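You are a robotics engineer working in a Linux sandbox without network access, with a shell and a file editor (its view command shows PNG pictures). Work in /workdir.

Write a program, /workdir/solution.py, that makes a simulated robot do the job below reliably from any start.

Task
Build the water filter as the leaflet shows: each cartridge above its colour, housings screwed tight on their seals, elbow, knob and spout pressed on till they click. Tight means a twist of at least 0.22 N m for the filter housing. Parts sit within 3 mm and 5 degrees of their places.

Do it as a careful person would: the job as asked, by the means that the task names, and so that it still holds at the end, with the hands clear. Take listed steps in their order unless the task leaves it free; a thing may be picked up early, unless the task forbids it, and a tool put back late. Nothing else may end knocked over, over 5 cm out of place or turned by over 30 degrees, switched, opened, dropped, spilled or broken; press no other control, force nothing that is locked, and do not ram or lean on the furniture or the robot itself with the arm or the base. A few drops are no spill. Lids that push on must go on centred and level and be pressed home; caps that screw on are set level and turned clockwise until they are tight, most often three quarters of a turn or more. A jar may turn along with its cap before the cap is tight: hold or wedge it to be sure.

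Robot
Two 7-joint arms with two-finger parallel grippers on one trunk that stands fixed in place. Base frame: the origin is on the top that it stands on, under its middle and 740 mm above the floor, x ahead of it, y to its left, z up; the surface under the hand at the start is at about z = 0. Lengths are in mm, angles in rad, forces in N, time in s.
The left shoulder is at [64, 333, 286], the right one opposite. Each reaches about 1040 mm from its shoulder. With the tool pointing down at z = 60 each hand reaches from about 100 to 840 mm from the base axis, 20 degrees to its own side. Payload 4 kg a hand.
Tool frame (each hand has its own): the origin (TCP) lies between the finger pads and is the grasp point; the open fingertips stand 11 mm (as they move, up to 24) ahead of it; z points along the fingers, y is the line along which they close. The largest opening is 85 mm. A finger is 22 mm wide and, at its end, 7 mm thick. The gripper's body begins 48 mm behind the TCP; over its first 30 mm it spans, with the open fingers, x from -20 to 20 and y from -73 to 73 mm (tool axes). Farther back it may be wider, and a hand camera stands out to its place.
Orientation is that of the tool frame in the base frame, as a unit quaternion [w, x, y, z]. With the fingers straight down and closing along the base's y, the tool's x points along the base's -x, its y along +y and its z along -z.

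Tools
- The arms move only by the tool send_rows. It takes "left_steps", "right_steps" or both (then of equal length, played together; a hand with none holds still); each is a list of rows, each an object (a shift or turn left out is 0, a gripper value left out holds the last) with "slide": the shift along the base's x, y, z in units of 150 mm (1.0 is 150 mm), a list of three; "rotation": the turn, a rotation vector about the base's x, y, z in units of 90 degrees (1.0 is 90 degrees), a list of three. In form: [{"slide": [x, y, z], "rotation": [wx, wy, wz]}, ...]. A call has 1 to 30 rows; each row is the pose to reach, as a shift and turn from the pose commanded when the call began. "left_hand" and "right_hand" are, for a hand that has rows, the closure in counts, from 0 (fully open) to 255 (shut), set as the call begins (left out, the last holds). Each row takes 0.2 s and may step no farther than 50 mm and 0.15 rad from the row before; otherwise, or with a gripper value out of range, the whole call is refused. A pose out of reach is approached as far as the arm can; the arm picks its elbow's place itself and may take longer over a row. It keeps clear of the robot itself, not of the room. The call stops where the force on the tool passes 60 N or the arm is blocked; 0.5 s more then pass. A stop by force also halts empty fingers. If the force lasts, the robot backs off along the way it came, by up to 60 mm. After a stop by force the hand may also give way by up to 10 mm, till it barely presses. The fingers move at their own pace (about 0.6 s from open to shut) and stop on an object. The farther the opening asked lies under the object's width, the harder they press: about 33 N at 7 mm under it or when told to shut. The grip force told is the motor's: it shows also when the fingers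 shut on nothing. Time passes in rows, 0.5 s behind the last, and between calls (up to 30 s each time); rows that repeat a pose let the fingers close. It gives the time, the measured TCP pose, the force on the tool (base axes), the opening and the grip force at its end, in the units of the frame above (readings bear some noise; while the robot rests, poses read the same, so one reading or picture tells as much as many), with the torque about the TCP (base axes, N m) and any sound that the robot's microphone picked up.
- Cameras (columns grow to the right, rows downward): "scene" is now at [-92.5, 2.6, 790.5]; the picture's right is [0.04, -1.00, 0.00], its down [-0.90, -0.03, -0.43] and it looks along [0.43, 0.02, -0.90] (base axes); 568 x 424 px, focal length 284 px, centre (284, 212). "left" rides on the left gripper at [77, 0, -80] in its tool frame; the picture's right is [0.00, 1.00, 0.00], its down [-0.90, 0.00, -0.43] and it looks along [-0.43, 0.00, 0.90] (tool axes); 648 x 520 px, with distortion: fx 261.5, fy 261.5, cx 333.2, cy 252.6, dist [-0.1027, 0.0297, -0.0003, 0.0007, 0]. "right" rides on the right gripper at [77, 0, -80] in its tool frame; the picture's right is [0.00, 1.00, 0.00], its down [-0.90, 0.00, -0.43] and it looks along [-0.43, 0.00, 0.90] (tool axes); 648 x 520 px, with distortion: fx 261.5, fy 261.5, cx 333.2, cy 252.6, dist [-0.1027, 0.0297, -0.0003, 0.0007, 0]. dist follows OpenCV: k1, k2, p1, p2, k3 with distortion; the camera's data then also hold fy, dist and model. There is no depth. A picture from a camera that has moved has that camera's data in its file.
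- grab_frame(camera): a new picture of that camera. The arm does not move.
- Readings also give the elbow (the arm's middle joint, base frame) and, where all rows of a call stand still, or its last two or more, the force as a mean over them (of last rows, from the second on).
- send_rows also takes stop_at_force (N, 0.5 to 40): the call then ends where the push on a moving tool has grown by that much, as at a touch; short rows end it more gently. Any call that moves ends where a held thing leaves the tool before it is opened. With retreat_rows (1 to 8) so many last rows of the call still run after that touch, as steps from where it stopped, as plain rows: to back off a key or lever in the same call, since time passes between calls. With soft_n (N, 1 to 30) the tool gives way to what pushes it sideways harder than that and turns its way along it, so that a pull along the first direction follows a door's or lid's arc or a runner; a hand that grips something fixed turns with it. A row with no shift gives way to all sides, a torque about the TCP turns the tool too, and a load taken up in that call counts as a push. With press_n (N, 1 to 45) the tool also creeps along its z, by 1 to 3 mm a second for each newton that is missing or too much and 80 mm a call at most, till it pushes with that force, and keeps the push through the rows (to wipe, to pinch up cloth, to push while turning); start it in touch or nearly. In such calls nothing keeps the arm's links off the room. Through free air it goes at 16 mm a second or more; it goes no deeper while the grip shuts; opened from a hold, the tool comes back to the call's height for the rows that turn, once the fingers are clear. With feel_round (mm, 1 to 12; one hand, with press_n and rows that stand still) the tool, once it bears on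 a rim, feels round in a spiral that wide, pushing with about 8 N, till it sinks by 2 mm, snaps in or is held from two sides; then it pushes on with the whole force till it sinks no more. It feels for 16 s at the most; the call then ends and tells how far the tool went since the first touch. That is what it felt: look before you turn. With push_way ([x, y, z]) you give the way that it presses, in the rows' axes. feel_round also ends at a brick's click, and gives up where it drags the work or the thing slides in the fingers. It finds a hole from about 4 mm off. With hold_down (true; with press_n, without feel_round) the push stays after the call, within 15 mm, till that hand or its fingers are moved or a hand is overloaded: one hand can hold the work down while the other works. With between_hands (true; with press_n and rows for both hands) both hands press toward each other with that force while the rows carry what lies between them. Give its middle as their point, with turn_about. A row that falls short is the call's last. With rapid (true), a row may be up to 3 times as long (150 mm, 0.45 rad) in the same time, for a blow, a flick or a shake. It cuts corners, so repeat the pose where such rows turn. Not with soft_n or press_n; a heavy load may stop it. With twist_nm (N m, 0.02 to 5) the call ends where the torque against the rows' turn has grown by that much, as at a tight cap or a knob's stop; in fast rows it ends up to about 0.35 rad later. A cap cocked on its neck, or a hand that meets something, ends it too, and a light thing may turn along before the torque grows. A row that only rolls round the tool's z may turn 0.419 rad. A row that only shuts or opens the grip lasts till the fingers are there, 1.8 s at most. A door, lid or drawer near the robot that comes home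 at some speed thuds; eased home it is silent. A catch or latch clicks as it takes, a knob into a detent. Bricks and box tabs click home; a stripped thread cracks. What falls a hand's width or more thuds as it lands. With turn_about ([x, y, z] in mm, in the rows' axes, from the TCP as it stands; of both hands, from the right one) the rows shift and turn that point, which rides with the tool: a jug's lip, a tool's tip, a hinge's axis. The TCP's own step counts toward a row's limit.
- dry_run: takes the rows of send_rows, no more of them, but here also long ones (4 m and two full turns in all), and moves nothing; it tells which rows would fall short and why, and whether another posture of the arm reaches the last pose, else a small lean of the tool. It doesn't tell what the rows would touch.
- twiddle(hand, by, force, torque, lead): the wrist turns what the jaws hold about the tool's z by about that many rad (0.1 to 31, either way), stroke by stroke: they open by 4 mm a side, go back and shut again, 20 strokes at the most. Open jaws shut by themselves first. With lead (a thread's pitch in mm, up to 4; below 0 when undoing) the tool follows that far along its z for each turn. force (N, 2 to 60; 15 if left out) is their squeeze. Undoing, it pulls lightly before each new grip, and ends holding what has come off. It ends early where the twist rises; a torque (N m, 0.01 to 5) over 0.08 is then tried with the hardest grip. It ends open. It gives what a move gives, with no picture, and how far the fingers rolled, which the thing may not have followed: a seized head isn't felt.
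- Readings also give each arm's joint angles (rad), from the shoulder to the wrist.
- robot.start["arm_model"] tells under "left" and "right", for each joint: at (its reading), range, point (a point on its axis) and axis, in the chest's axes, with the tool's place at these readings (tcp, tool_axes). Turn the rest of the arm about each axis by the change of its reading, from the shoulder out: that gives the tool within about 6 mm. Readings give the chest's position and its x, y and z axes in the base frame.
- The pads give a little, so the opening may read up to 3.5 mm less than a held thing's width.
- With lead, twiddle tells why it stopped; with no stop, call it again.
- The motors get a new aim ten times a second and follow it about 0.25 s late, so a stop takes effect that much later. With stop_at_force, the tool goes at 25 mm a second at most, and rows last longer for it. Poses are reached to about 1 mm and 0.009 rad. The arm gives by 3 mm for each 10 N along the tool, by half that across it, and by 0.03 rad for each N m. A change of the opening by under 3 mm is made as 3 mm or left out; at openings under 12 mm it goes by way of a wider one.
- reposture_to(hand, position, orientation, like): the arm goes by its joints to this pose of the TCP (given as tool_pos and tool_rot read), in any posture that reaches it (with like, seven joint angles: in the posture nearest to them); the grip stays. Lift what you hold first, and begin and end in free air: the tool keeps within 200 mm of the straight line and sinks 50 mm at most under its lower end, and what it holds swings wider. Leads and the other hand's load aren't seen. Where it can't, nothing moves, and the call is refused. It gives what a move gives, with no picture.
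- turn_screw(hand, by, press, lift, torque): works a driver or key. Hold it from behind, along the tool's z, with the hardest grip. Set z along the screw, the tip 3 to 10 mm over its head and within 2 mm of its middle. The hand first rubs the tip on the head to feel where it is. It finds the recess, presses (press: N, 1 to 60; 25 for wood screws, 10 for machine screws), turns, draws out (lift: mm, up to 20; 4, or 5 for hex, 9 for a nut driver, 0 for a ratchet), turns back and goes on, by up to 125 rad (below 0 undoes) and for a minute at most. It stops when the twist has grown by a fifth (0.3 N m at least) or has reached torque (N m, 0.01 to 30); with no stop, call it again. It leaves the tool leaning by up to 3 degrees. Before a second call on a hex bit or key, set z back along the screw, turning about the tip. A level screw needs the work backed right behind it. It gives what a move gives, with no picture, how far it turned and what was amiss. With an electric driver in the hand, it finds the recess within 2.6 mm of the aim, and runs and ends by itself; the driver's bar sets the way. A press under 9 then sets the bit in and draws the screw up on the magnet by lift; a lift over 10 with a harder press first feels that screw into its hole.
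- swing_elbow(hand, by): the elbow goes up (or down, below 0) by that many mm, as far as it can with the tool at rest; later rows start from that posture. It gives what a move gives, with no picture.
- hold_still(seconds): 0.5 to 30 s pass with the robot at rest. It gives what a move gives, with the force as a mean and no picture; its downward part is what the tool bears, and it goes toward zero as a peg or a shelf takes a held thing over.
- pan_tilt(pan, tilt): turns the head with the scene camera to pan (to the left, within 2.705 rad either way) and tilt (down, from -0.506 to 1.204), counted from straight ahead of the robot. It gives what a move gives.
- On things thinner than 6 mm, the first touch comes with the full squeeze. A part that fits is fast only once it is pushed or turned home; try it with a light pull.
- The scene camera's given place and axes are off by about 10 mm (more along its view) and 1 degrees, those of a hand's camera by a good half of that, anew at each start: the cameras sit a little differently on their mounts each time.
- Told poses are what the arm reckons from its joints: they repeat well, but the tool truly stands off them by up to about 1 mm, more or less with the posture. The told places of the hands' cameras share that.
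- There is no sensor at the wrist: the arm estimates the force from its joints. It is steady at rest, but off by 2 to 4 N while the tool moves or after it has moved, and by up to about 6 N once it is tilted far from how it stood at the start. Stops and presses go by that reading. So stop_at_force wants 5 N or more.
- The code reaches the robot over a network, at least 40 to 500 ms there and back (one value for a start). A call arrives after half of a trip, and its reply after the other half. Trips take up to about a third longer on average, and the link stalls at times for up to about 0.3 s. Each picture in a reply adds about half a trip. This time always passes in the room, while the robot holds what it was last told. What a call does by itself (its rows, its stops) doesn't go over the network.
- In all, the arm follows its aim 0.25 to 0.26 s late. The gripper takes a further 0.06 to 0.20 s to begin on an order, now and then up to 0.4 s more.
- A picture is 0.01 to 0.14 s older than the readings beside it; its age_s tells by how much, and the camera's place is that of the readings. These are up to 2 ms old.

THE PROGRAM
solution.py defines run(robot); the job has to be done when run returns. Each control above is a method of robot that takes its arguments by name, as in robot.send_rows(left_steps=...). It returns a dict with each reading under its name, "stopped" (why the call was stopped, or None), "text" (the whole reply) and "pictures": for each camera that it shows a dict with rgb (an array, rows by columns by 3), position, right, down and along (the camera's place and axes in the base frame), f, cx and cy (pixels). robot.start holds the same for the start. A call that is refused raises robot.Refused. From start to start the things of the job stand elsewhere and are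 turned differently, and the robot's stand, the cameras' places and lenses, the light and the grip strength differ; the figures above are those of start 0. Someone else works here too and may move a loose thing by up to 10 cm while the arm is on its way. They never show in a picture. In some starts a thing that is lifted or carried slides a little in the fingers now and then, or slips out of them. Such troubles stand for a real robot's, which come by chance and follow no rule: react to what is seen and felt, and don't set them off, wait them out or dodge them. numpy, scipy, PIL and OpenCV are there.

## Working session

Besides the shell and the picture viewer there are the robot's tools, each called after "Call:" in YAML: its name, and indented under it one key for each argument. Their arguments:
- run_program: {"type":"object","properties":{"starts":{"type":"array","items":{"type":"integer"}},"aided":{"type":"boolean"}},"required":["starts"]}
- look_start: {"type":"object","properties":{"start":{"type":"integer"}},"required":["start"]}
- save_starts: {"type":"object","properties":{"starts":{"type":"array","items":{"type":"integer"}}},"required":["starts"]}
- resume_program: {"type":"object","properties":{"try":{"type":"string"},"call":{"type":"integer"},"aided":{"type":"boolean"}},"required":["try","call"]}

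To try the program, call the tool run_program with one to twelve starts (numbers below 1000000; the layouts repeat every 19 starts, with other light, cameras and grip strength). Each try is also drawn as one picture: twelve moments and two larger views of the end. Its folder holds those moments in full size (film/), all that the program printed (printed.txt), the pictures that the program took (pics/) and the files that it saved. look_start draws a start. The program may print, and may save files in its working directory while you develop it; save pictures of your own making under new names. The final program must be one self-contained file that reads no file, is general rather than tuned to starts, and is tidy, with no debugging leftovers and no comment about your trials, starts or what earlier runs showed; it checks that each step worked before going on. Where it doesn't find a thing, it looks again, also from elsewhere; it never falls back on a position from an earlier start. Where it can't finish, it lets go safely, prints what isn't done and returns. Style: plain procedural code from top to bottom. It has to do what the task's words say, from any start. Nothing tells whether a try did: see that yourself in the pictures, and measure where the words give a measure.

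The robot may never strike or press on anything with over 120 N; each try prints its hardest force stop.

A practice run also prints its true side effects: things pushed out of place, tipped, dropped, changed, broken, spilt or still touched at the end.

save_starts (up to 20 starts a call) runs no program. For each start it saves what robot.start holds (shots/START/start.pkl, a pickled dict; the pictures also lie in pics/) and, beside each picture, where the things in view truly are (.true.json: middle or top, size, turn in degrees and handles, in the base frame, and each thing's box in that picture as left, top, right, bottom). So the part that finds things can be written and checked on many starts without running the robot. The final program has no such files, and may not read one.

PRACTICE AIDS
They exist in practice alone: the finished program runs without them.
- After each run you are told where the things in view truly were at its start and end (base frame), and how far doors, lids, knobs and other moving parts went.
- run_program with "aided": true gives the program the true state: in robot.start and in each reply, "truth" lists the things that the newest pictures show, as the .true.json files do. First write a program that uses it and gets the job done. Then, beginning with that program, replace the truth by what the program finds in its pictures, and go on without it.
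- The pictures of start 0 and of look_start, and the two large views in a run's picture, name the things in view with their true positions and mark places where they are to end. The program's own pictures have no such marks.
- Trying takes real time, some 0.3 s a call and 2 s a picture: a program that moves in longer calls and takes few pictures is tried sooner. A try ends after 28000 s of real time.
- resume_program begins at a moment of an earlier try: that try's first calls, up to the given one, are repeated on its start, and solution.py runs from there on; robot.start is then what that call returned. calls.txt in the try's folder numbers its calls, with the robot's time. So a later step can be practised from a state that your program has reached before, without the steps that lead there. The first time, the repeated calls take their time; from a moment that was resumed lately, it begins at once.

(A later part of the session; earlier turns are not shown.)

```bash
cd /workdir/dev; cat src/30_pictures.py src/32_fit.py
```

```text
# ---------------------------------------------------------------- pictures

MOUNT = shift(77, 0, -80) @ turn("y", -25.45) @ turn("z", 90)  # a hand camera's nominal place in the tool's frame
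COARSE = 3  # pixels to a cell of the picture of the robot itself


def ramp(values, low, high):
    return np.clip((values - low) / (high - low), 0, 1)


def robot_balls():
    """Spheres that fill the whole robot as it stands now."""
    balls = []
    for hand in HANDS:
        tool, points, axes = forward(hand, joints_of(hand))
        centres, radii = arm_balls(points, axes)
        own = np.vstack([hand_balls(width_of(hand)), [(0, y, -55, 13) for y in (-18, -9, 0, 9, 18)]])
        own = own[np.linalg.norm(own[:, :3] - MOUNT[:3, 3], axis=1) > own[:, 3] + 30]
        balls += [np.c_[centres[0], radii + 8], [[*points[0, 1], 75]],
                  np.c_[place(tool_pose(hand), own[:, :3]), np.maximum(own[:, 3], 2) + 1]]
    balls.append([(60, y, z, 52) for y in (330, -330) for z in range(35, 330, 35)])
    balls.append([(0, 0, 35, 52), (0, 0, 70, 50), (52, 0, 98, 30)] + [(15 - z / 4, 0, z, 34) for z in range(100, 700, 35)])
    return np.vstack(balls)


def make_view(camera, picture):
    """A picture with its camera, and its colours as they differ from the mat's."""
    told = shift(*picture["position"])
    told[:3, :3] = Rotation.from_matrix(np.array([picture["right"], picture["down"], picture["along"]]).T).as_matrix()
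    tool = tool_pose(camera) if camera in HANDS else None
    if camera in HANDS:
        told[:3, 3] = tool[:3, 3] + told[:3, :3] @ MOUNT[:3, :3].T @ MOUNT[:3, 3]
    logs = np.log(cv2.GaussianBlur(picture["rgb"].astype(np.float32), (0, 0), 0.8) + 6)
    light, red, blue = logs[..., 1], logs[..., 0] - logs[..., 1], logs[..., 2] - logs[..., 1]
    green = np.where(light > 4, -np.maximum(red, blue), -1)
    mat = green > np.percentile(green, 93) - 0.06
    S.tints[camera].append([np.median(red[mat]), np.median(blue[mat])])
    tint = np.median(S.tints[camera], 0)
    colour = np.dstack([light - np.median(light[mat]), red - tint[0], blue - tint[1]]).astype(np.float32)
    held = [(thing, tool_pose(hand) @ thing.in_hand) for hand, thing in S.held.items() if thing]
    return Record(camera=camera, told=told, colour=colour, rgb=picture["rgb"], robot=robot_balls(), shade=None, held=held,
                           tool=tool,  #dev
                           focus=np.array([picture["f"], picture.get("fy", picture["f"])]),
                           centre=np.array([picture["cx"], picture["cy"]]), dist=np.array(picture.get("dist", np.zeros(5))))


def look(camera):
    return make_view(camera, S.robot.grab_frame(camera=camera)["pictures"][camera])


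def eye(view):
    """The camera's pose, corrected for how it sits on its mount."""
    return view.told @ twist(S.mounts[view.camera])


def pixels(view, local):
    """Where points given in the camera's frame lie in the picture."""
    depth = np.maximum(local[..., 2], 1e-3)
    x, y = np.clip(local[..., 0] / depth, -3, 3), np.clip(local[..., 1] / depth, -3, 3)
    k1, k2, p1, p2, k3 = (float(k) for k in view.dist)
    r = x * x + y * y
    scale = 1 + r * (k1 + r * (k2 + r * k3))
    bent = [x * scale + 2 * p1 * x * y + p2 * (r + 2 * x * x), y * scale + p1 * (r + 2 * y * y) + 2 * p2 * x * y]
    return np.stack([v * float(f) + float(c) for v, f, c in zip(bent, view.focus, view.centre)], -1)


def sample(image, spots, outside=cv2.BORDER_REPLICATE):
    flat = spots.reshape(len(spots), -1, 2).astype(np.float32)
    return cv2.remap(image, flat, None, cv2.INTER_LINEAR, borderMode=outside).reshape(spots.shape[:-1] + image.shape[2:])


def shade(view):
    """For each cell of the picture, how far the camera sees before the robot is in the way."""
    if view.shade is None:
        rows, columns = np.mgrid[:view.rgb.shape[0]:COARSE, :view.rgb.shape[1]:COARSE]
        lens = np.array([[view.focus[0], 0, view.centre[0]], [0, view.focus[1], view.centre[1]], [0, 0, 1]])
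        flat = cv2.undistortPoints(np.dstack([columns, rows]).reshape(-1, 1, 2).astype(float), lens, view.dist)[:, 0]
        rays = unit(np.c_[flat, np.ones(len(flat))]).astype(np.float32)
        reach = np.full(len(rays), 5000, np.float32)
        for centre, radius in zip(place(inverse(eye(view)), view.robot[:, :3]), view.robot[:, 3]):
            limit = centre @ centre - radius ** 2
            if limit > 0 and centre[2] > -radius:
                along = rays @ centre.astype(np.float32)
                hit = np.flatnonzero(along > np.sqrt(limit))
                reach[hit] = np.minimum(reach[hit], along[hit] - np.sqrt(np.maximum(along[hit] ** 2 - limit, 0)))
        view.shade = cv2.erode(reach.reshape(rows.shape), np.ones((3, 3)))
    return view.shade


def sight(view, points):
    """Where points lie in the picture, and whether the camera sees them past the robot."""
    local = place(inverse(eye(view)).astype(points.dtype), points)
    spots = pixels(view, local)
    reach = cv2.remap(shade(view), (spots / COARSE).reshape(len(spots), -1, 2).astype(np.float32), None, cv2.INTER_NEAREST)
    inside = ((spots > 3) & (spots < np.array(view.rgb.shape[1::-1]) - 4)).all(-1) & (local[..., 2] > 10)
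    return spots, inside & (reach.reshape(inside.shape) ** 2 > (local * local).sum(-1))


# ---------------------------------------------------------------- fitting shapes to edges

CONTRAST = np.array([[1 / 3, 1 / 3, 1 / 3], [1.3, -1.3, 0], [0, -1.3, 1.3]], np.float32)
# Edges of one open finger in the tool's frame; the other finger's are their mirror images.
FINGER_EDGES = np.array([[(9.3, 42.8, 8.8), (9.3, 49.1, 8.9)], [(-7.5, 42.8, 10.7), (9.6, 42.9, 10.5)],
                         [(-11.9, 43, -25.1), (-11.7, 43.05, 9.7)], [(10.2, 49.2, 8.9), (10.3, 49.7, 2.7)],
                         [(6.2, 56.55, -9.9), (6, 56.75, -23)], [(8.15, 60.6, -33.05), (8.45, 65.4, -35.1)],
                         [(15.7, 19.1, -61.75), (16.15, 29.2, -50.1)], [(10.35, 9, -49.4), (9.85, 18.5, -49.15)],
                         [(12.1, 72.5, -45), (13.15, 74.4, -61.1)]])


def outline(view, piece, pose):
    """Points along the outline of a convex piece, and the outline's direction at each."""
    points = place(pose, piece.points)
    local = place(inverse(eye(view)), points[:, :3])
    points, local = points[local[:, 2] > 10], local[local[:, 2] > 10]
    if len(points) < 3:
        return points[:0], points[:0]
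    flat = local[:, :2] / local[:, 2:] * view.focus
    first = cv2.convexHull(flat.astype(np.float32), returnPoints=False)[:, 0]
    second = np.roll(first, -1)
    lengths = np.linalg.norm(flat[second] - flat[first], axis=1) + 1e-9
    ends = np.cumsum(lengths)
    count = int(np.clip(ends[-1] / 3, 4, 400))
    along = (np.arange(count) + 0.5) * ends[-1] / count
    k = np.searchsorted(ends, along)
    a, b, share = first[k], second[k], 1 - (ends[k] - along) / lengths[k]
    share = share * local[a, 2] / (share * local[a, 2] + (1 - share) * local[b, 2])
    tangents = unit(points[b] - points[a])
    keep = np.abs(tangents @ (pose @ piece.pose)[:3, 2]) >= (0.9 if piece.link else 0)
    return (points[a] + (points[b] - points[a]) * share[:, None])[keep], tangents[keep]


def covered(view, points, owners, kind, pose, skip):
    """Which points on a thing are hidden from the camera by its other pieces or by other things."""
    hidden = np.zeros(len(points), bool)
    rays = unit(eye(view)[:3, 3] - points)
    others = [(other.kind, at) for other, at in [(other, other.pose) for other in S.things] + view.held
              if other is not skip and at is not None]
    for number, (other, at) in enumerate([(kind, pose)] + others):
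        for index, piece in enumerate(SHAPES[other]):
            middle, size = (at @ piece.pose)[:3, 3], np.linalg.norm(piece.half)
            nearest = ((middle - points) * rays).sum(1)
            test = (np.linalg.norm(points + rays * np.maximum(nearest, 0)[:, None] - middle, axis=1) < size + 1) & ~hidden
            test &= (owners != index) | (number > 0)
            if test.any():
                steps = np.maximum(nearest[test, None] + np.linspace(-size, size, 16 if size < 60 else 90), 2)
                depth = depth_field(piece, at, points[test, None] + rays[test, None] * steps[..., None])
                hidden[test] = depth.min(1) < (0.3 if number else -0.2)
    return hidden


def search_edges(view, points, tangents, reach):
    """For points on expected edges: how far off the picture's edges lie, how strong they are, and the change
    of that distance as the points move."""
    to_camera = inverse(eye(view))
    spots, *moved = (pixels(view, place(to_camera, points + 0.01 * step)) for step in (0, tangents, *np.eye(3)))
    along = unit(moved[0] - spots)
    normals = np.c_[along[:, 1], -along[:, 0]]
    slopes = np.stack([((other - spots) * normals).sum(1) / 0.01 for other in moved[1:]], 1)
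    steps = np.arange(-reach - 1.5, reach + 1.6, 0.5)
    image = view.rgb.astype(np.float32)
    profile = sum(sample(image, (spots + k * along)[:, None] + steps[:, None] * normals[:, None]) for k in (-1, 0, 1)) / 3
    rise, steps = np.linalg.norm((profile[:, 4:] - profile[:, :-4]) @ CONTRAST.T, axis=2), steps[2:-2]
    peaks = (rise[:, 1:-1] >= rise[:, :-2]) & (rise[:, 1:-1] > rise[:, 2:])
    k = np.argmax(peaks * np.sqrt(rise[:, 1:-1]) * np.exp(-0.5 * (steps[1:-1] / reach) ** 2), 1) + 1
    a, b, c = (rise[np.arange(len(k)), k + d] for d in (-1, 0, 1))
    offsets = steps[k] + 0.25 * np.clip((a - c) / np.minimum(a - 2 * b + c, -1e-6), -2, 2)
    return SimpleNamespace(points=points, spots=spots, normals=normals, slopes=slopes, offsets=offsets,
                           weights=ramp(b, 7, 20) * peaks.any(1))


def edges_of(view, thing, pose, reach):
    """The picture's edges near those parts of a thing's outline that the camera should see, or None."""
    lines = [outline(view, piece, pose) for piece in SHAPES[thing.kind] + RIMS.get(thing.kind, [])]
    points, tangents = (np.vstack(v) for v in zip(*lines))
    owners = np.repeat(np.arange(len(lines)), [len(line[0]) for line in lines])
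    seen = sight(view, points)[1] if len(points) else np.zeros(0, bool)
    if seen.any():
        seen[seen] = ~covered(view, points[seen], owners[seen], thing.kind, pose, thing)
    return search_edges(view, points[seen], tangents[seen], reach) if seen.sum() > 3 else None


def all_edges(views, thing, pose, reach):
    """Pairs of a view and a thing's edges in it. The housings on the base count as part of it."""
    parts = [(thing, pose)] + [(part, pose @ part.seat) for part in S.things
                               if thing is S.base and part.kind == "housing" and part.seat is not None]
    pairs = [(view, edges_of(view, part, at, reach)) for view in views for part, at in parts]
    return [(view, edges) for view, edges in pairs if edges]


def motion_slopes(edges, frame):
    """The change of the edges' distances with a twist of the thing in this frame."""
    slopes, points = edges.slopes @ frame[:3, :3], place(inverse(frame), edges.points)
    return np.c_[slopes, np.cross(points, slopes) / 100]


def robust_step(slopes, offsets, weights, now, spread, tolerance):
    """The step that best explains the offsets, with outliers played down and with the unknowns held near zero."""
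    step, stiffness = np.zeros(len(now)), 1 / np.square(spread)
    for _ in range(4):
        trust = weights / (1 + ((offsets - slopes @ step) / tolerance) ** 2) ** 2
        step = np.linalg.solve(slopes.T @ (slopes * trust[:, None]) + np.diag(stiffness),
                               slopes.T @ (offsets * trust) - stiffness * now)
    return step


def middle_of(kind, pose):
    points = place(pose, points_of(kind))
    return (points.min(0) + points.max(0)) / 2


def apart(kind, pose, other):
    """How far a thing's middle at one pose lies from its middle at another."""
    return np.linalg.norm(middle_of(kind, pose) - middle_of(kind, other))


def distance_between(thing, other):
    if thing.pose is None or other.pose is None:
        return np.inf
    return np.linalg.norm(middle_of(thing.kind, thing.pose) - middle_of(other.kind, other.pose))


def fit(views, thing, pose, spread, reaches=(5, 4, 3, 2, 2), frame=None):
    """Moves a thing from this pose, as freely as the spread allows, onto its edges in the views.

    Gives the new pose and the share of its outline that lies on edges.
    """
    frame = shift(*middle_of(thing.kind, pose)) if frame is None else frame
    change, share = np.zeros(6), 0.0
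    for reach in reaches:
        now = frame @ twist(change) @ inverse(frame) @ pose
        found = [edges for _, edges in all_edges(views, thing, now, reach)]
        if not found:
            break
        slopes = np.vstack([motion_slopes(edges, frame @ shift(*change[:3])) for edges in found])
        offsets, weights = (np.concatenate(v) for v in zip(*[(edges.offsets, edges.weights) for edges in found]))
        step = robust_step(slopes, offsets, weights, change, spread, 0.4 + reach / 2)
        change = change + step
        share = (weights * (np.abs(offsets - slopes @ step) < 1.2)).sum() / max(len(weights), 15)
    return frame @ twist(change) @ inverse(frame) @ pose, share


def best_of(fits):
    """Of pairs of a pose and its share, the one that fits best."""
    return max(fits, key=lambda pair: pair[1])


def best_slide(views, thing, pose, across, along):
    """The pose slid over the table, by up to so much across and along its y, to where its outline meets the most edges."""
    grid = np.stack(np.meshgrid(np.arange(-across, across + 0.1, 0.75), np.arange(-along, along + 0.1, 0.75), 0), -1)
    slides = place(turn("z", heading(pose[:3, 1]) - 90), grid.reshape(-1, 3)).astype(np.float32)
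    score = -0.01 * np.linalg.norm(slides, axis=1)
    for view, edges in all_edges(views, thing, pose, 1):
        spots, image = pixels(view, place(inverse(eye(view)), edges.points[::2] + slides[:, None])), view.rgb.astype(np.float32)
        rise = sample(image, spots + edges.normals[::2]) - sample(image, spots - edges.normals[::2])
        score += np.sqrt(np.minimum(np.linalg.norm(rise @ CONTRAST.T, axis=2), 60)).sum(1)
    return shift(*slides[np.argmax(score)]) @ pose


def finger_edges(view):
    """Points along the open fingers' edges as the camera's mount is told to be, and the edges' directions."""
    lines = np.vstack([FINGER_EDGES, FINGER_EDGES[:, ::-1] * [1, -1, 1]])
    shares = [(line, k) for line in lines for k in np.arange(0.7, np.linalg.norm(line[1] - line[0]), 1.4)]
    tangents = np.array([unit(line[1] - line[0]) for line, _ in shares])
    points = np.array([line[0] for line, _ in shares]) + tangents * np.array([[k] for _, k in shares])
    tool = view.told @ inverse(MOUNT)
    return place(tool, points), tangents @ tool[:3, :3].T


def find_fingers(views):
    """A first guess of how a hand's camera sits on its mount, from where its pictures show the open fingers."""
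    view = views[0]
    light = np.mean([np.clip(other.colour[..., 0], -1.5, -0.3) for other in views], 0)
    light = cv2.GaussianBlur(light.astype(np.float32), (0, 0), 2)
    points, tangents = (v[::2] for v in finger_edges(view))
    normals = search_edges(view, points, tangents, 1).normals
    steps = np.arange(-21, 21.1, 1.5)
    shifts = np.stack(np.meshgrid(steps[4:-4], steps[4:-4], steps), -1).reshape(-1, 3)
    spots = pixels(view, place(inverse(view.told), points) - shifts[:, None])
    score = ((sample(light, spots + 3 * normals) - sample(light, spots - 3 * normals)) * (spots[..., 1] < len(light) - 3)).sum(1)
    S.mounts[view.camera] = np.r_[shifts[np.argmax(score)], 0, 0, 0]


def calibrate(views, things, reaches):
    """Fits the cameras' mounts, and the places of things that stand flat on the table, to all views at once."""
    cameras = list(S.mounts)
    spread = np.r_[np.tile([8, 8, 8, 1.5, 1.5, 1.5], len(cameras)), np.tile([50, 50, 0.001, 0.001, 0.001, 30], len(things))]
    for reach in reaches:
        slopes, offsets, weights = [], [], []
        for view in views:
            found = [(len(cameras) + k, edges_of(view, thing, thing.pose, reach)) for k, thing in enumerate(things)]
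            if view.camera in HANDS:
                points, tangents = finger_edges(view)
                found.append((None, search_edges(view, points, tangents, reach)))
                found[-1][1].weights *= 0.3 * (found[-1][1].spots[:, 1] < len(view.rgb) - 5)
            for k, edges in found:
                if edges:
                    rows = np.zeros((len(edges.offsets), len(cameras) + len(things), 6))
                    rows[:, cameras.index(view.camera)] = -motion_slopes(edges, eye(view))
                    if k:
                        rows[:, k] = motion_slopes(edges, things[k - len(cameras)].pose)
                    slopes.append(rows.reshape(len(rows), -1))
                    offsets.append(edges.offsets)
                    weights.append(edges.weights)
        now = np.r_[np.ravel([S.mounts[camera] for camera in cameras]), np.zeros(6 * len(things))]
        steps = robust_step(np.vstack(slopes), np.concatenate(offsets), np.concatenate(weights), now, spread, 0.4 + reach / 2)
        steps = steps.reshape(-1, 6)
        for camera, step in zip(cameras, steps):
            S.mounts[camera] = S.mounts[camera] + step
        for thing, step in zip(things, steps[len(cameras):]):
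            thing.pose = thing.pose @ twist(step)
    for view in views:
        view.shade = None
```

```bash
cd /workdir/dev; cat src/34_find.py
```

```text
# ---------------------------------------------------------------- finding things

PAINTS = ("bluish", "blue", "red", "orange", "white", "black", "grey")
LEVELS = np.array([3, 8, 13, 19, 28, 44, 60, 77])  # heights at which the views are laid over each other
CELL = 2.0
LYING = {"cartridge": (40, 16.5, 0, 0), "housing": (46, 26.3, 1.7, 0), "knob": (11.5, 13.2, 0, 0),
         "elbow": (21, 8.6, 0, 0), "spout": (60, 10.1, 4, 2.3)}  # the middle, its height, the pitch and the roll


def lying(kind, side=1):
    """How a part lies on the table, with its middle over the origin and its top end towards x."""
    middle, height, pitch, roll = LYING[kind]
    return shift(z=height) @ turn("y", 90 + pitch) @ turn("z", (90 - roll) * side) @ shift(z=-middle)


def resting_poses(kind):
    """The ways in which a thing may rest, each with the turns about the vertical that look different."""
    all_round = range(0, 360, 10)
    if kind in ("base", "board"):
        return [(np.eye(4), range(-45, 46, 3))]
    if kind == "seal":
        return [(shift(z=z), [0]) for z in (0, RAIL_TOP)]
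    if kind in ("elbow", "spout"):
        return [(lying(kind, side), range(0, 360, 6)) for side in (1, -1)]
    return [(np.eye(4), [0]), (lying(kind), all_round)]


def paint_maps(view):
    """For each pixel, how surely it shows something other than the mat, and how well it matches each paint."""
    light, red, blue = np.moveaxis(view.colour, 2, 0)
    solid = np.maximum(ramp(np.hypot(red, blue), 0.05, 0.13), ramp(-light, 0.9, 1.2))
    bluish, deep = ramp(blue - red, 0.15, 0.28), ramp(blue - red, 0.42, 0.65)
    warm, pink = ramp(red - blue, 0.3, 0.45), ramp(blue, -0.12, -0.03) * ramp(red, 0.35, 0.45)
    grey = ramp(red + blue, 0.08, 0.2) * (1 - bluish) * (1 - warm)
    return np.dstack([solid, ramp(blue - red, 0.1, 0.22), deep, warm * pink, warm * (1 - pink), grey * ramp(light, -0.45, -0.2),
                      grey * ramp(-light, 0.3, 0.6), grey * ramp(light, -0.8, -0.5)])


def unexplained(view, parts):
    """A mask of the pixels that show none of these parts."""
    mask = np.ones(view.rgb.shape[:2], np.uint8)
    for part in parts:
        for piece in SHAPES[part.kind]:
            local = place(inverse(eye(view)) @ part.pose, piece.points)
            if local[:, 2].min() > 20:
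                cv2.fillConvexPoly(mask, cv2.convexHull(np.rint(pixels(view, local)).astype(np.int32)), 0)
    return cv2.erode(mask, np.ones((3, 3)))


def lay_over(views, low, high, cell, levels, known=()):
    """Adds up the views' paint maps, without the known parts, on level grids; the nearer views count more.

    Gives the sums and the weights.
    """
    x, y = np.meshgrid(np.arange(low[0], high[0], cell), np.arange(low[1], high[1], cell), indexing="ij")
    sums = np.zeros((len(levels), *x.shape, 1 + len(PAINTS)), np.float32)
    weights = np.zeros(sums.shape[:-1], np.float32)
    for view in views:
        maps, mask = paint_maps(view), unexplained(view, known)
        for k, z in enumerate(levels):
            points = np.dstack([x, y, np.full(x.shape, z)]).astype(np.float32)
            spots, seen = sight(view, points)
            seen &= sample(mask, spots) > 0
            weight = seen * np.minimum(400 ** 2 / np.square(points - eye(view)[:3, 3].astype(np.float32)).sum(-1), 1.5)
            sums[k] += sample(maps, spots) * weight[..., None]
            weights[k] += weight
    return sums, weights


def parts_found():
    return [thing for thing in S.things if thing.kind in TAKES and thing.pose is not None]


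def paint_slices(views, low, high):
    """For each level, cell and paint, how well the views agree that something of that paint is there."""
    sums, weights = lay_over(views, low, high, CELL, LEVELS, parts_found())
    means = sums / (weights[..., None] + 0.01)
    paints = ramp(means[..., :1], 0.45, 0.9) * ramp(means[..., 1:], 0.1, 0.7)
    dull = (means[0, ..., 0] > 0.6) & (means[0, ..., 1 + PAINTS.index("orange")] < 0.5)
    wide = cv2.morphologyEx(cv2.medianBlur(dull.astype(np.uint8), 7), cv2.MORPH_OPEN, np.ones((71, 71), np.uint8))  # leaflets, walls
    return SimpleNamespace(low=np.array(low), paints=paints, free=np.array([wide == 0] * len(LEVELS)))


def claim(slices, thing):
    """Marks the cells that a thing fills, so that no other thing is sought there."""
    k, i, j = np.nonzero(slices.free & (slices.paints.max(-1) > 0.05))
    points = np.c_[slices.low + CELL * np.c_[i, j], LEVELS[k]]
    gap = np.full(len(points), FAR)
    gap_to_pieces(SHAPES[thing.kind], thing.pose, points, np.zeros(len(points)), gap)
    slices.free[k, i, j] = gap > 1.5


def stencils(thing, rest):
    """For each paint of a thing, some points (x, y, level) inside what has that paint, the deepest first, and round it."""
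    corners = place(rest, points_of(thing.kind))
    x, y = (np.arange(low - 12, high + 12, 1.5) for low, high in zip(corners.min(0)[:2], corners.max(0)[:2]))
    cells = np.stack(np.meshgrid(x, y, np.flatnonzero(LEVELS < corners[:, 2].max() + 4)), -1).reshape(-1, 3)
    levels = cells[:, 2].astype(int)
    points = np.c_[cells[:, :2], LEVELS[levels]]
    depths = np.array([depth_field(piece, rest, points) for piece in SHAPES[thing.kind]])
    if thing.kind == "spout":  # chrome mirrors the mat, but for a streak along its top
        depths = np.array([depth_field(piece, shift(z=2) @ rest, points) + 0.5 for piece in SHAPES[thing.kind]])
        depths[1] += 5 * (depths[1] < 0.5)
    found = []
    for paint in thing.paints:
        depth = depths[np.resize(thing.paints, len(depths)) == paint].min(0)
        areas = np.bincount(levels, depth < 0.5)
        useful = areas[levels] >= 0.3 * areas.max()
        inside, around = (S.dice.permutation(np.flatnonzero(useful & test))[:100]
                          for test in (depth < 0.5, (depths.min(0) > 4) & (depth < 12)))
        found.append((paint, cells[inside[np.argsort(depth[inside])]], cells[around]))
    return found


def guesses(slices, thing):
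    """The resting poses at which a thing best matches the slices, with their scores."""
    _, rows, columns = slices.free.shape
    strides = [columns, 1, rows * columns]
    images = {paint: np.array([slices.paints[..., PAINTS.index(paint)]] * 2) for paint in thing.paints}
    for image in images.values():
        image[0] *= slices.free
    found = []
    for rest, turns in resting_poses(thing.kind):
        parts = stencils(thing, rest)
        paint, (anchor, *_), _ = parts[-1]
        seeds = np.argwhere(images[paint][0, None, int(anchor[2])] > 0.3)
        starts = S.dice.permutation(seeds)[:2500, [1, 2, 0]]
        poses = [turn("z", angle) @ shift(*-anchor[:2]) for angle in turns]
        scores = np.zeros((len(poses), len(starts)))
        for score, pose in zip(scores, poses):
            for paint, *stencil in parts:
                for image, points, weight in zip(images[paint], stencil, (1, -0.8)):
                    steps = np.rint(place(pose, points) / [CELL, CELL, 1]).astype(int) @ strides
                    score += image.take((starts @ strides)[:, None] + steps, mode="clip").mean(1) * weight / len(parts)
        for _ in range(min(3, len(starts))):
            a, b = np.unravel_index(np.argmax(scores), scores.shape)
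            found.append((scores[a, b], shift(*(slices.low + CELL * starts[b, :2])) @ poses[a] @ rest))
            scores[:, np.linalg.norm(starts - starts[b], axis=1) < 25 / CELL] = -1
    return sorted(found, key=lambda pair: -pair[0])


@cache
def probes_of(kind):
    """Places on a part's outline. Each is a point on a piece's axis, that axis, the piece's radius, the direction in
    a picture as an angle from the axis, and the piece's number."""
    probes = []
    for number, piece in enumerate(SHAPES[kind]):
        (radius, half), (axis, middle) = piece.half, piece.pose[:3, 2:].T
        count = int(half / 6) + 1
        probes += [[*middle + z * axis, *axis, radius, angle, number]
                   for z in (np.arange(count) + 0.5) * 2 * half / count - half for angle in (90, 270)]
        for end in () if piece.link else (1, -1):
            if min(depth_field(other, np.eye(4), middle + end * (half + 2) * axis) for other in SHAPES[kind]) > 0:
                probes += [[*middle + end * half * axis, *end * axis, radius, angle, number] for angle in (-45, 0, 45)]
    return np.split(np.array(probes, np.float32), [3, 6, 7, 8], 1)


def paint_images(views, thing):
    """For each view: the maps of a thing's paints, then three colours, and last a mask of what may show the thing."""
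    paints = [1 + PAINTS.index(paint) for paint in thing.paints]
    return {view: np.dstack([paint_maps(view)[..., paints], view.rgb.astype(np.float32) @ CONTRAST.T,
                             unexplained(view, parts_found()) * (cv2.resize(shade(view), view.rgb.shape[1::-1]) > 250)])
            for view in views}


def outline_scores(views, images, thing, poses, blur):
    """For each of many poses: how well a thing has its paint just inside its outline, and something else just outside.
    Poses that float, or reach into other things, score less."""
    centres, axes, radii, angles, numbers = probes_of(thing.kind)
    probe, paint = np.arange(len(radii)), numbers[:, 0].astype(int) % len(thing.paints)
    total, weight = 0, 0.5
    for view in views:
        seen_from = (inverse(eye(view)) @ poses).astype(np.float32)
        local, axis = place(seen_from, centres), axes @ np.swapaxes(seen_from[:, :3, :3], 1, 2)
        side = unit(np.cross(local, axis))
        way = np.cos(np.radians(angles)) * np.cross(side, unit(local)) + np.sin(np.radians(angles)) * side
        reach = radii * np.sqrt(np.maximum(1 - (way * axis).sum(-1, keepdims=True) ** 2, 0))
        inner, outer = (sample(images[view], pixels(view, local + way * (reach + step)), cv2.BORDER_CONSTANT)
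                        for step in (-np.minimum(blur, radii), blur))
        edge = np.maximum(1 - outer[:, probe, paint], 0.3 * ramp(np.linalg.norm((inner - outer)[..., -4:-1], axis=-1), 5, 25))
        total += (inner[..., -1] * inner[:, probe, paint] * (0.15 + 0.85 * edge)).mean(1)
        weight += inner[..., -1].mean(1)
    gap = room_gap(place(poses, centres[::2]), radii[::2, 0], thing, fences=False)
    return total / weight - 0.02 * np.maximum(gap - 3, 0) - 0.02 * np.clip(-gap - radii.max() - 1, 0, 10)


def random_poses(views, images, thing, low, high, count=24000):
    """Poses that put some bit of a thing where the views agree on its paint, not far above the table or other things."""
    points = S.dice.uniform((*low, 0), (*high, 110), (min(int(np.prod(np.subtract(high, low)) / 200), 2000), 1000, 3))
    points, paint, clear, weight = points.astype(np.float32), 0, 0, 0.5
    for view in views:
        image = images[view]
        marks = np.dstack([image[..., :-4].max(-1), unexplained(view, [S.base]), np.ones(image.shape[:2], np.float32)])
        marks = sample(marks * image[..., -1:], sight(view, points)[0], cv2.BORDER_CONSTANT)
        paint, clear, weight = paint + marks[..., 0], clear + marks[..., 0] * marks[..., 1], weight + marks[..., 2]
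    points, odds = points[paint > 0.55 * weight], 0.003 + (clear / weight)[paint > 0.55 * weight] ** 2
    gap = room_gap(points[:, None], 0, thing, fences=False)
    points, odds = (v[(gap > 0) & (gap < 35)] for v in (points, odds))
    if not len(points):
        return np.zeros((0, 4, 4))
    cells = np.unique(points // 25, axis=0, return_inverse=True)[1]
    odds /= np.maximum(np.bincount(cells)[cells], 20)
    angles, poses = S.dice.uniform(0, 360, (count, 3)), np.tile(np.eye(4), (count, 1, 1))
    angles[::2, 1] = S.dice.normal(0 if thing.kind == "seal" else 90, 15, count // 2)
    poses[:, :3, :3] = Rotation.from_euler("ZYZ", angles, degrees=True).as_matrix()
    bits = S.dice.choice(probes_of(thing.kind)[0], count)
    poses[:, :3, 3] = S.dice.choice(points, count, p=odds / odds.sum()) - place(poses, bits[:, None])[:, 0]
    return poses


def fallen_guesses(views, images, thing, low, high, brood=600):
    """A few poses at which a thing may lie or lean in any way at all. They are bred from random ones."""
    centres, _, radii, *_ = probes_of(thing.kind)
    size, poses = np.linalg.norm(centres.std(0)) + radii.max() / 2, random_poses(views, images, thing, low, high)
    for blur, count in ((5, 800), (4.5, 300), (3.5, 100), (2.5, 40), (2, 4)) if len(poses) else ():
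        scores = np.concatenate([outline_scores(views, images, thing, poses[k:k + 3000], blur) for k in range(0, len(poses), 3000)])
        for _ in range(10):
            sorts = np.c_[place(poses, centres.mean(0)[None])[:, 0] // 25, np.rint(poses[:, :3, 2]),
                          np.rint(poses[:, :3, 0]) * (thing.kind not in ROUND)]
            order = np.argsort(-scores)
            keep = order[np.sort(np.unique(sorts[order], axis=0, return_index=True)[1])[:count]]  # the best of each sort
            scale, about = blur * S.dice.uniform(0.3, 1.2, (brood, 1)) ** 2, S.dice.choice(centres, brood)
            steps = np.tile(np.eye(4), (brood, 1, 1))
            steps[:, :3, :3] = Rotation.from_rotvec(S.dice.normal(0, (1, 1, 2), (brood, 3)) * scale / size).as_matrix()
            steps[:, :3, 3] = S.dice.normal(0, 0.7, (brood, 3)) * scale + about - place(steps, about[:, None])[:, 0]
            young = poses[keep[(S.dice.random(brood) ** 2 * len(keep)).astype(int)]] @ steps
            poses, scores = np.vstack([poses[keep], young]), np.r_[scores[keep], outline_scores(views, images, thing, young, blur)]
    return poses[:4]


def turned_over(kind, pose):
    return pose @ shift(z=points_of(kind)[:, 2].max()) @ turn("x", 180)


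def rests_near(kind, pose):
    """The resting poses that differ little from this one."""
    found = []
    for rest, _ in resting_poses(kind):
        rest = turn("z", heading(pose[:3, 2]) - heading(rest[:3, 2])) @ rest
        rest = shift(*(middle_of(kind, pose) - middle_of(kind, rest))[:2]) @ rest
        if angle_between(rest[:3, 2], pose[:3, 2]) < 12 and apart(kind, rest, pose) < 4 and (kind in ROUND or rest[:3, 0] @ pose[:3, 0] > 0.9):
            found.append(rest)
    return found


def best_views(views, point, count):
    """The nearest views that see this point."""
    seeing = [view for view in views if sight(view, point[None])[1][0]]
    return sorted(seeing, key=lambda view: np.linalg.norm(eye(view)[:3, 3] - point))[:count]


def play_of(thing, pose, slack):
    """How freely a resting thing may be fitted: it slides and turns, and a lying one may also rest askew."""
    if thing.fallen:
        return [slack, slack, 0.7, 2, 2, 4 * slack]
    askew = abs(pose[2, 2]) < 0.7 and thing.kind in ("elbow", "spout")
    return [slack, slack, 0.3, *[1.5] * 2, 4 * slack] if askew else [slack, slack, 0.01, 0.01, 0.01, 4 * slack]


def settle(thing, pose):
    """Takes note of a thing's pose; what sits on the base goes along with it."""
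    thing.pose = pose
    for part in S.things:
        if part.seat is not None:
            part.pose = S.base.pose @ part.seat


def confirm(thing, views, slack=3, least=0.45):
    """Fits a thing where it is thought to rest, and tells whether the views show it there."""
    play, slid = play_of(thing, thing.pose, slack), best_slide(views, thing, thing.pose, 3 + 3 * slack, 3 + 3 * slack)
    pose, share = fit(views, thing, thing.pose, play, (8, 6, 4, 3, 2, 2))
    if apart(thing.kind, slid, pose) > 1.2:
        other, more = fit(views, thing, slid, play, (4, 3, 2, 2))
        farther = apart(thing.kind, other, thing.pose) - apart(thing.kind, pose, thing.pose)
        pose, share = (other, more) if more > share + 0.04 + 0.012 * farther else (pose, share)
    note("confirm", thing, pose, share)  #dev
    if share > least:
        settle(thing, pose)
    return share > least


def match(thing, views, images, pose, fallen):
    """Fits a guess to the nearest views. In its merit, resting flat counts a little."""
    thing.fallen, near = False, best_views(views, middle_of(thing.kind, pose), 5)
    pose, share = fit(near, thing, pose, [4, 4, 4, 15, 15, 15] if fallen else play_of(thing, pose, 4))
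    if thing.kind in ("seal", "cartridge") and pose[2, 2] < 0:
        pose = turned_over(thing.kind, pose)
    score = outline_scores(near, images, thing, pose[None], 2.5)[0]
    note(f"  guess {score:.2f} {fallen}", thing, pose, share)  #dev
    return SimpleNamespace(merit=(score + share + 0.08 * (not fallen)) * (share > 0.45), pose=pose, share=share, fallen=fallen)


def best_match(thing, views, slices, region):
    """The best match for a thing. It is first sought resting flat, and if that leaves doubt, in any pose."""
    images, options = paint_images(views, thing), guesses(slices, thing)
    found = [match(thing, views, images, pose, False) for score, pose in options[:6] if score > max(0.3, options[0][0] - 0.2)]
    best = max(found, key=lambda one: one.merit, default=None)
    if best and best.merit > 1.15:
        if match(thing, views, images, best.pose, True).merit < best.merit - 0.03:
            return best
        spot = middle_of(thing.kind, best.pose)
        views, region = best_views(views, spot, 5), (spot[:2] - 80, spot[:2] + 80)
    for pose in fallen_guesses(views, images, thing, *region):
        found.append(match(thing, views, images, pose, True))
        found += [match(thing, views, images, rest, False) for rest in rests_near(thing.kind, found[-1].pose)]
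    return max(found, key=lambda one: one.merit, default=None)


def identify(things, views, low, high):
    """Looks for missing things in a part of the table, and sets the poses of those that are there."""
    slices = paint_slices(views, low, high)
    for thing in S.things:
        if thing.pose is not None:
            claim(slices, thing)
    for thing in things:
        best = best_match(thing, views, slices, (low, high))
        if best and best.merit > 1.05:
            thing.pose, thing.fallen = best.pose, best.fallen
            note(f"taken {best.merit:.2f} {best.fallen}", thing, best.pose, best.share)  #dev
            claim(slices, thing)


def missing():
    return [thing for thing in S.things if thing.pose is None and thing not in S.held.values()]


def seems_gone(thing, view):
    """Whether the view shows bare mat where the thing should be."""
    spots, seen = sight(view, place(thing.pose, balls_of(thing.kind)[:, :3]))
    near = np.linalg.norm(thing.pose[:3, 3] - eye(view)[:3, 3]) < 400
    return near and seen.mean() > 0.6 and sample(paint_maps(view)[..., 0], spots[None, seen]).mean() < 0.3
```

```bash
cd /workdir/dev; cat src/36_survey.py
```

```text
# ---------------------------------------------------------------- looking round

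LEAN = 25.0  # how far the leaflets lean back
EVERYWHERE = (-100, -800), (900, 900)


def fence_in(wall, ahead):
    """Until the table has been seen from near: keeps the arms off the walls, high over the table, and short of
    the leaflets, which stand behind a base that is this far ahead."""
    S.wall = wall
    S.furniture = [block((ahead + 380, -900, 0), (1200, 900, 1200)), block((-100, -900, 0), (900, 900, 140)),
                   block((0, -900, 0), (400, 900, 330), shift(ahead + 80) @ turn("y", LEAN))]


def mat_edge(views):
    """How far the mat reaches to the left, where the wall stands."""
    sums, weights = lay_over(views, (100, 0), (600, 1000), 4, [0])
    mat = ndimage.binary_opening(sums[0, ..., 0] < 0.3 * weights[0], np.ones((9, 9)))
    return 4.0 * np.flatnonzero(mat.any(0)).max(initial=100)


def map_clutter(views, cell=6.0):
    """Maps the room taken by everything but the known things, as distances from it."""
    levels = np.arange(3, 200, 18.0)
    sums, weights = lay_over(views, *EVERYWHERE, cell, levels)
    solid = (sums[..., 0] >= 0.6 * weights) & (weights - sums[..., 0] < 1)
    edge = mat_edge(views)
    solid[:, :, int((edge - EVERYWHERE[0][1]) / cell) - 2:] = False
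    k, i, j = np.nonzero(solid)
    gap, points = np.full(len(k), FAR), np.c_[EVERYWHERE[0] + cell * np.c_[i, j], levels[k]]
    for thing in S.things:
        if thing.pose is not None:
            gap_to_pieces(SHAPES[thing.kind], thing.pose, points, np.zeros(len(k)), gap)
    solid[k, i, j] = gap > np.where(k == 0, 14, 0)
    heights = (levels[0] + 18 * (np.cumprod(solid, 0).sum(0) - 0.5)) * ndimage.binary_opening(solid[0], np.ones((2, 2)))
    tall = (heights > 70) & (heights < levels[-1])
    heights = np.maximum(heights, ndimage.maximum_filter(np.minimum(1.5 * heights * tall, 200) * (weights[0] > 0.5), 5))
    known = [thing for thing in S.things if thing.pose is not None]
    for z, top, weight in zip(levels[1:], *lay_over(views, *EVERYWHERE, cell, levels[1:3], known)):  # chrome shows only its top
        top = ndimage.binary_opening((top[..., 0] > 0.75 * weight) & (weight > 1), np.ones((2, 2)))
        top[:, int((edge - EVERYWHERE[0][1]) / cell) - 2:] = False
        heights = np.maximum(heights, (z + 9) * ndimage.binary_dilation(top))

    slope = np.tan(np.radians(LEAN))
    sheets = ndimage.maximum_filter1d(solid & (weights > 0), 2, axis=1, origin=-1)
    sheets[:, :int((S.base_place[0] - EVERYWHERE[0][0]) / cell)] = False
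    sheets = np.all([ndimage.shift(sheet, (-round(z * slope / cell), 0), order=0, cval=1) for sheet, z in zip(sheets, levels)], 0)
    behind = np.maximum.accumulate(ndimage.binary_opening(sheets, np.ones((1, 8))), 0)
    behind = ndimage.minimum_filter1d(ndimage.maximum_filter1d(behind, 15, axis=1), 13, axis=1)
    heights = np.where(ndimage.maximum_filter(behind, (7, 5)), np.minimum(heights, 8), heights)
    heights = np.where(behind, (np.cumsum(behind, 0) - 0.5) * cell / slope, heights)

    field = ndimage.distance_transform_edt((np.arange(75) + 0.5) * cell > heights[..., None], cell) - cell / 2
    S.clutter = SimpleNamespace(origin=np.r_[EVERYWHERE[0], cell / 2], cell=cell, field=field.astype(np.float32))
    S.dev_heights = heights  #dev
    S.wall, S.furniture = edge + 18, S.furniture[:1]


def camera_over(point, distance, lean, angle):
    """The tool pose that puts the hand's camera at that distance from a point, back along the fingers' line."""
    return shift(*point) @ turn("z", angle) @ turn("y", 180 - lean) @ shift(-MOUNT[0, 3], 0, -MOUNT[2, 3] - distance)


def look_from(hands, poses, costs):
    """A list with the view from the best of the tool poses, by the first hand that gets there; else an empty one."""
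    for hand in hands:
        try:
            if not S.held[hand] and go_to_one_of(hand, poses, costs):
                return [look(hand)]
        except Setback as why:
            print("Could not get a view:", why)
    return []


def look_down(hands, x, y, height, facing=None):
    ways = [(lean, angle) for lean in (0, 20) for angle in range(0, 360, 30)]
    costs = [0.1 * lean + (0 if facing is None else 2 - 2 * np.cos(np.radians(angle - facing)) + 2 * abs(np.sin(np.radians(angle))))
             for lean, angle in ways]
    return look_from(hands, [camera_over((x, y, 0), height, *way) for way in ways], costs)


def look_aslant(hands, frame, distance, sides, leans):
    """A list with a view of a frame's origin from its -x side. Earlier sides and leans are preferred."""
    ways = list(product(enumerate(sides), enumerate(leans), range(0, 360, 90)))
    poses = [frame @ turn("z", side) @ turn("y", -lean) @ camera_over((0, 0, 0), distance, 0, angle)
             for (_, side), (_, lean), angle in ways]
    return look_from(hands, poses, [0.8 * i + 2 * j + angle % 180 / 45 for (i, _), (j, _), angle in ways])


def hands_for(y):
    """The hands in the order in which they are asked to look at something."""
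    return HANDS if y > 0.5 * S.base_place[1] else HANDS[::-1]


def scan_table(offset=0):
    """Views of all the places where parts may lie."""
    x, y = S.base_place
    views = []
    for hands, lanes in ((HANDS[::-1], [-330, -110]), (HANDS, [110, 300])):
        for ahead, facing in ((130 - offset, 0), ((200 + x) / 2 - offset, 180), (x + 70, 0)):
            for lane in lanes:
                views += look_down(hands, ahead, y + lane - offset, 390, facing)
            lanes.reverse()
    return views


def table_limits():
    return (-80, S.base_place[1] - 520), (S.base_place[0] + 300, S.wall)


def find_base_from_head():
    """Raises the arms out of the way, and finds roughly where the base stands."""
    reach = max(forward("left", joints_of("left"))[1][0, :, 1].max() + 60, tool_pose("left")[1, 3] + 85)
    fence_in(max(reach, 455), 280)
    for hand in HANDS:
        park(hand)
    views = []
    for pans in ((0.55, -0.1), (0.9, 0.25, -0.5)):
        for pan in pans:
            call("pan_tilt", pan=pan, tilt=1.15)
            views.append(look("scene"))
        found = guesses(paint_slices(views, (0, -400), (700, 800)), S.base)
        note(f"head {found[0][0]:.2f} {found[1][0]:.2f} {mat_edge(views)}", S.base, found[0][1], 0)  #dev
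        if found and found[0][0] > 0.55:
            S.base_place = found[0][1][:2, 3]
            fence_in(mat_edge(views), S.base_place[0])
            return
    raise Setback("the filter base is not in view")


def survey():
    """Learns how the hand cameras sit, where all things are and what else stands about."""
    views = []
    for offset in (0, 55, 110):
        views += scan_table(offset)
        if S.base.pose is None or S.board.pose is None:
            for hand in {view.camera for view in views}:
                find_fingers([view for view in views if view.camera == hand])
            calibrate(views, [], (5, 3, 2))
            for thing in (S.base, S.board):
                thing.pose = next((pose for score, pose in guesses(paint_slices(views, *table_limits()), thing) if score > 0.6), None)
            if S.base.pose is None or S.board.pose is None:
                continue
            for along, reaches in ((60, (5, 4, 3)), (6, (3, 2, 2))):
                for thing in (S.base, S.board):
                    thing.pose = best_slide(best_views(views, thing.pose[:3, 3], 4), thing, thing.pose, 6, along)
                calibrate(views, [S.base, S.board], reaches)
        identify(missing(), views, *table_limits())
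        if not missing():
            break
    if S.base.pose is None or S.board.pose is None:
        raise Setback("the filter base or the seal board was not found")
    map_clutter(views)
    for thing in S.things:  #dev
        note("found", thing, thing.pose, 0)  #dev
    note(f"mounts {S.mounts} wall {S.wall}")  #dev


def look_round(x, y):
    """Views of a place on the table, from above and aslant from three sides."""
    views = look_down(hands_for(y), x, y, 330)
    for side in (0, 120, 240):
        views += look_aslant(hands_for(y), shift(x, y, 20) @ turn("z", side), 290, (0, 25, -25), (30, 22, 14))
    return views


def relocate(thing):
    """Finds the base or the board again after it has shifted, and tells whether that worked."""
    views = look_round(*thing.pose[:2, 3])
    starts = [thing.pose] + [pose for score, pose in guesses(paint_slices(views, *table_limits()), thing) if score > 0.5]
    fits = [fit(views, thing, best_slide(views, thing, pose, 8, 40), play_of(thing, pose, 3)) for pose in starts]
    pose, share = best_of(fits)
    note("relocate", thing, pose, share)  #dev
    if share > 0.45:
        settle(thing, pose)
    return share > 0.45


def check_loose_things(views):
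    for thing in S.things:
        if thing.pose is not None and thing.seat is None:
            near = best_views(views, middle_of(thing.kind, thing.pose), 3)
            if len(near) > 1 and not confirm(thing, near) and any(seems_gone(thing, view) for view in near):
                lose(thing)


def likely_places(thing):
    """Where a lost thing is sought: at its last place, then wherever the whole table shows something like it."""
    if thing.last_seen is not None:
        yield thing.last_seen
    views = scan_table(S.dice.uniform(0, 100))
    check_loose_things(views)
    places = []
    for pose in fallen_guesses(views, paint_images(views, thing), thing, *table_limits()):
        spot = middle_of(thing.kind, pose)[:2]
        if all(np.linalg.norm(spot - other) > 100 for other in places):
            places.append(spot)
    yield from places


def search(thing):
    """Finds a lost thing again, and any others that are missing and lie near it."""
    for spot in likely_places(thing):
        views = look_round(*spot)
        check_loose_things(views)
        identify(missing(), views, spot - 200, spot + 200)
        if thing.pose is not None:
            note("refound", thing, thing.pose, thing.fallen)  #dev
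            return
    raise Setback(f"the {thing.name} was not found")


def lose(thing):
    thing.pose, thing.seat, thing.last_seen = None, None, middle_of(thing.kind, thing.pose)[:2]


def read_bars():
    """The colours of the bars on the base's front, for each neck."""
    across, up = np.meshgrid(np.arange(-20, 21, 2.0), (9, 10, 11))
    points = np.array([place(S.base.pose, np.c_[np.full(up.size, -44.3), y + across.ravel(), up.ravel()]) for y in NECKS])
    for y, distance in ((0, 280), (40, 220), (-40, 220), (0, 330)):
        for view in look_aslant(HANDS, S.base.pose @ shift(-45, y, 15), distance, (0, 30, -30, 55, -55), (40, 30, 22)):
            spots, seen = sight(view, points)
            seen &= ~covered(view, points.reshape(-1, 3), np.zeros(seen.size), "base", S.base.pose, S.base).reshape(seen.shape)
            light, red, blue = np.median(sample(view.colour, spots), 1).T
            warmth, orange = red - blue, int(np.argmax(red - blue))
            black, white = sorted(set(range(3)) - {orange}, key=lambda k: light[k])
            note(f"bars {light} {warmth} {seen.mean(1)}")  #dev
            if seen.mean(1).min() > 0.7 and warmth[orange] > warmth[white] + 0.15 and light[white] > light[black] + 0.25:
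                return [{white: "white", black: "black", orange: "orange"}[k] for k in range(3)]
    raise Setback("the colour bars could not be read")
```

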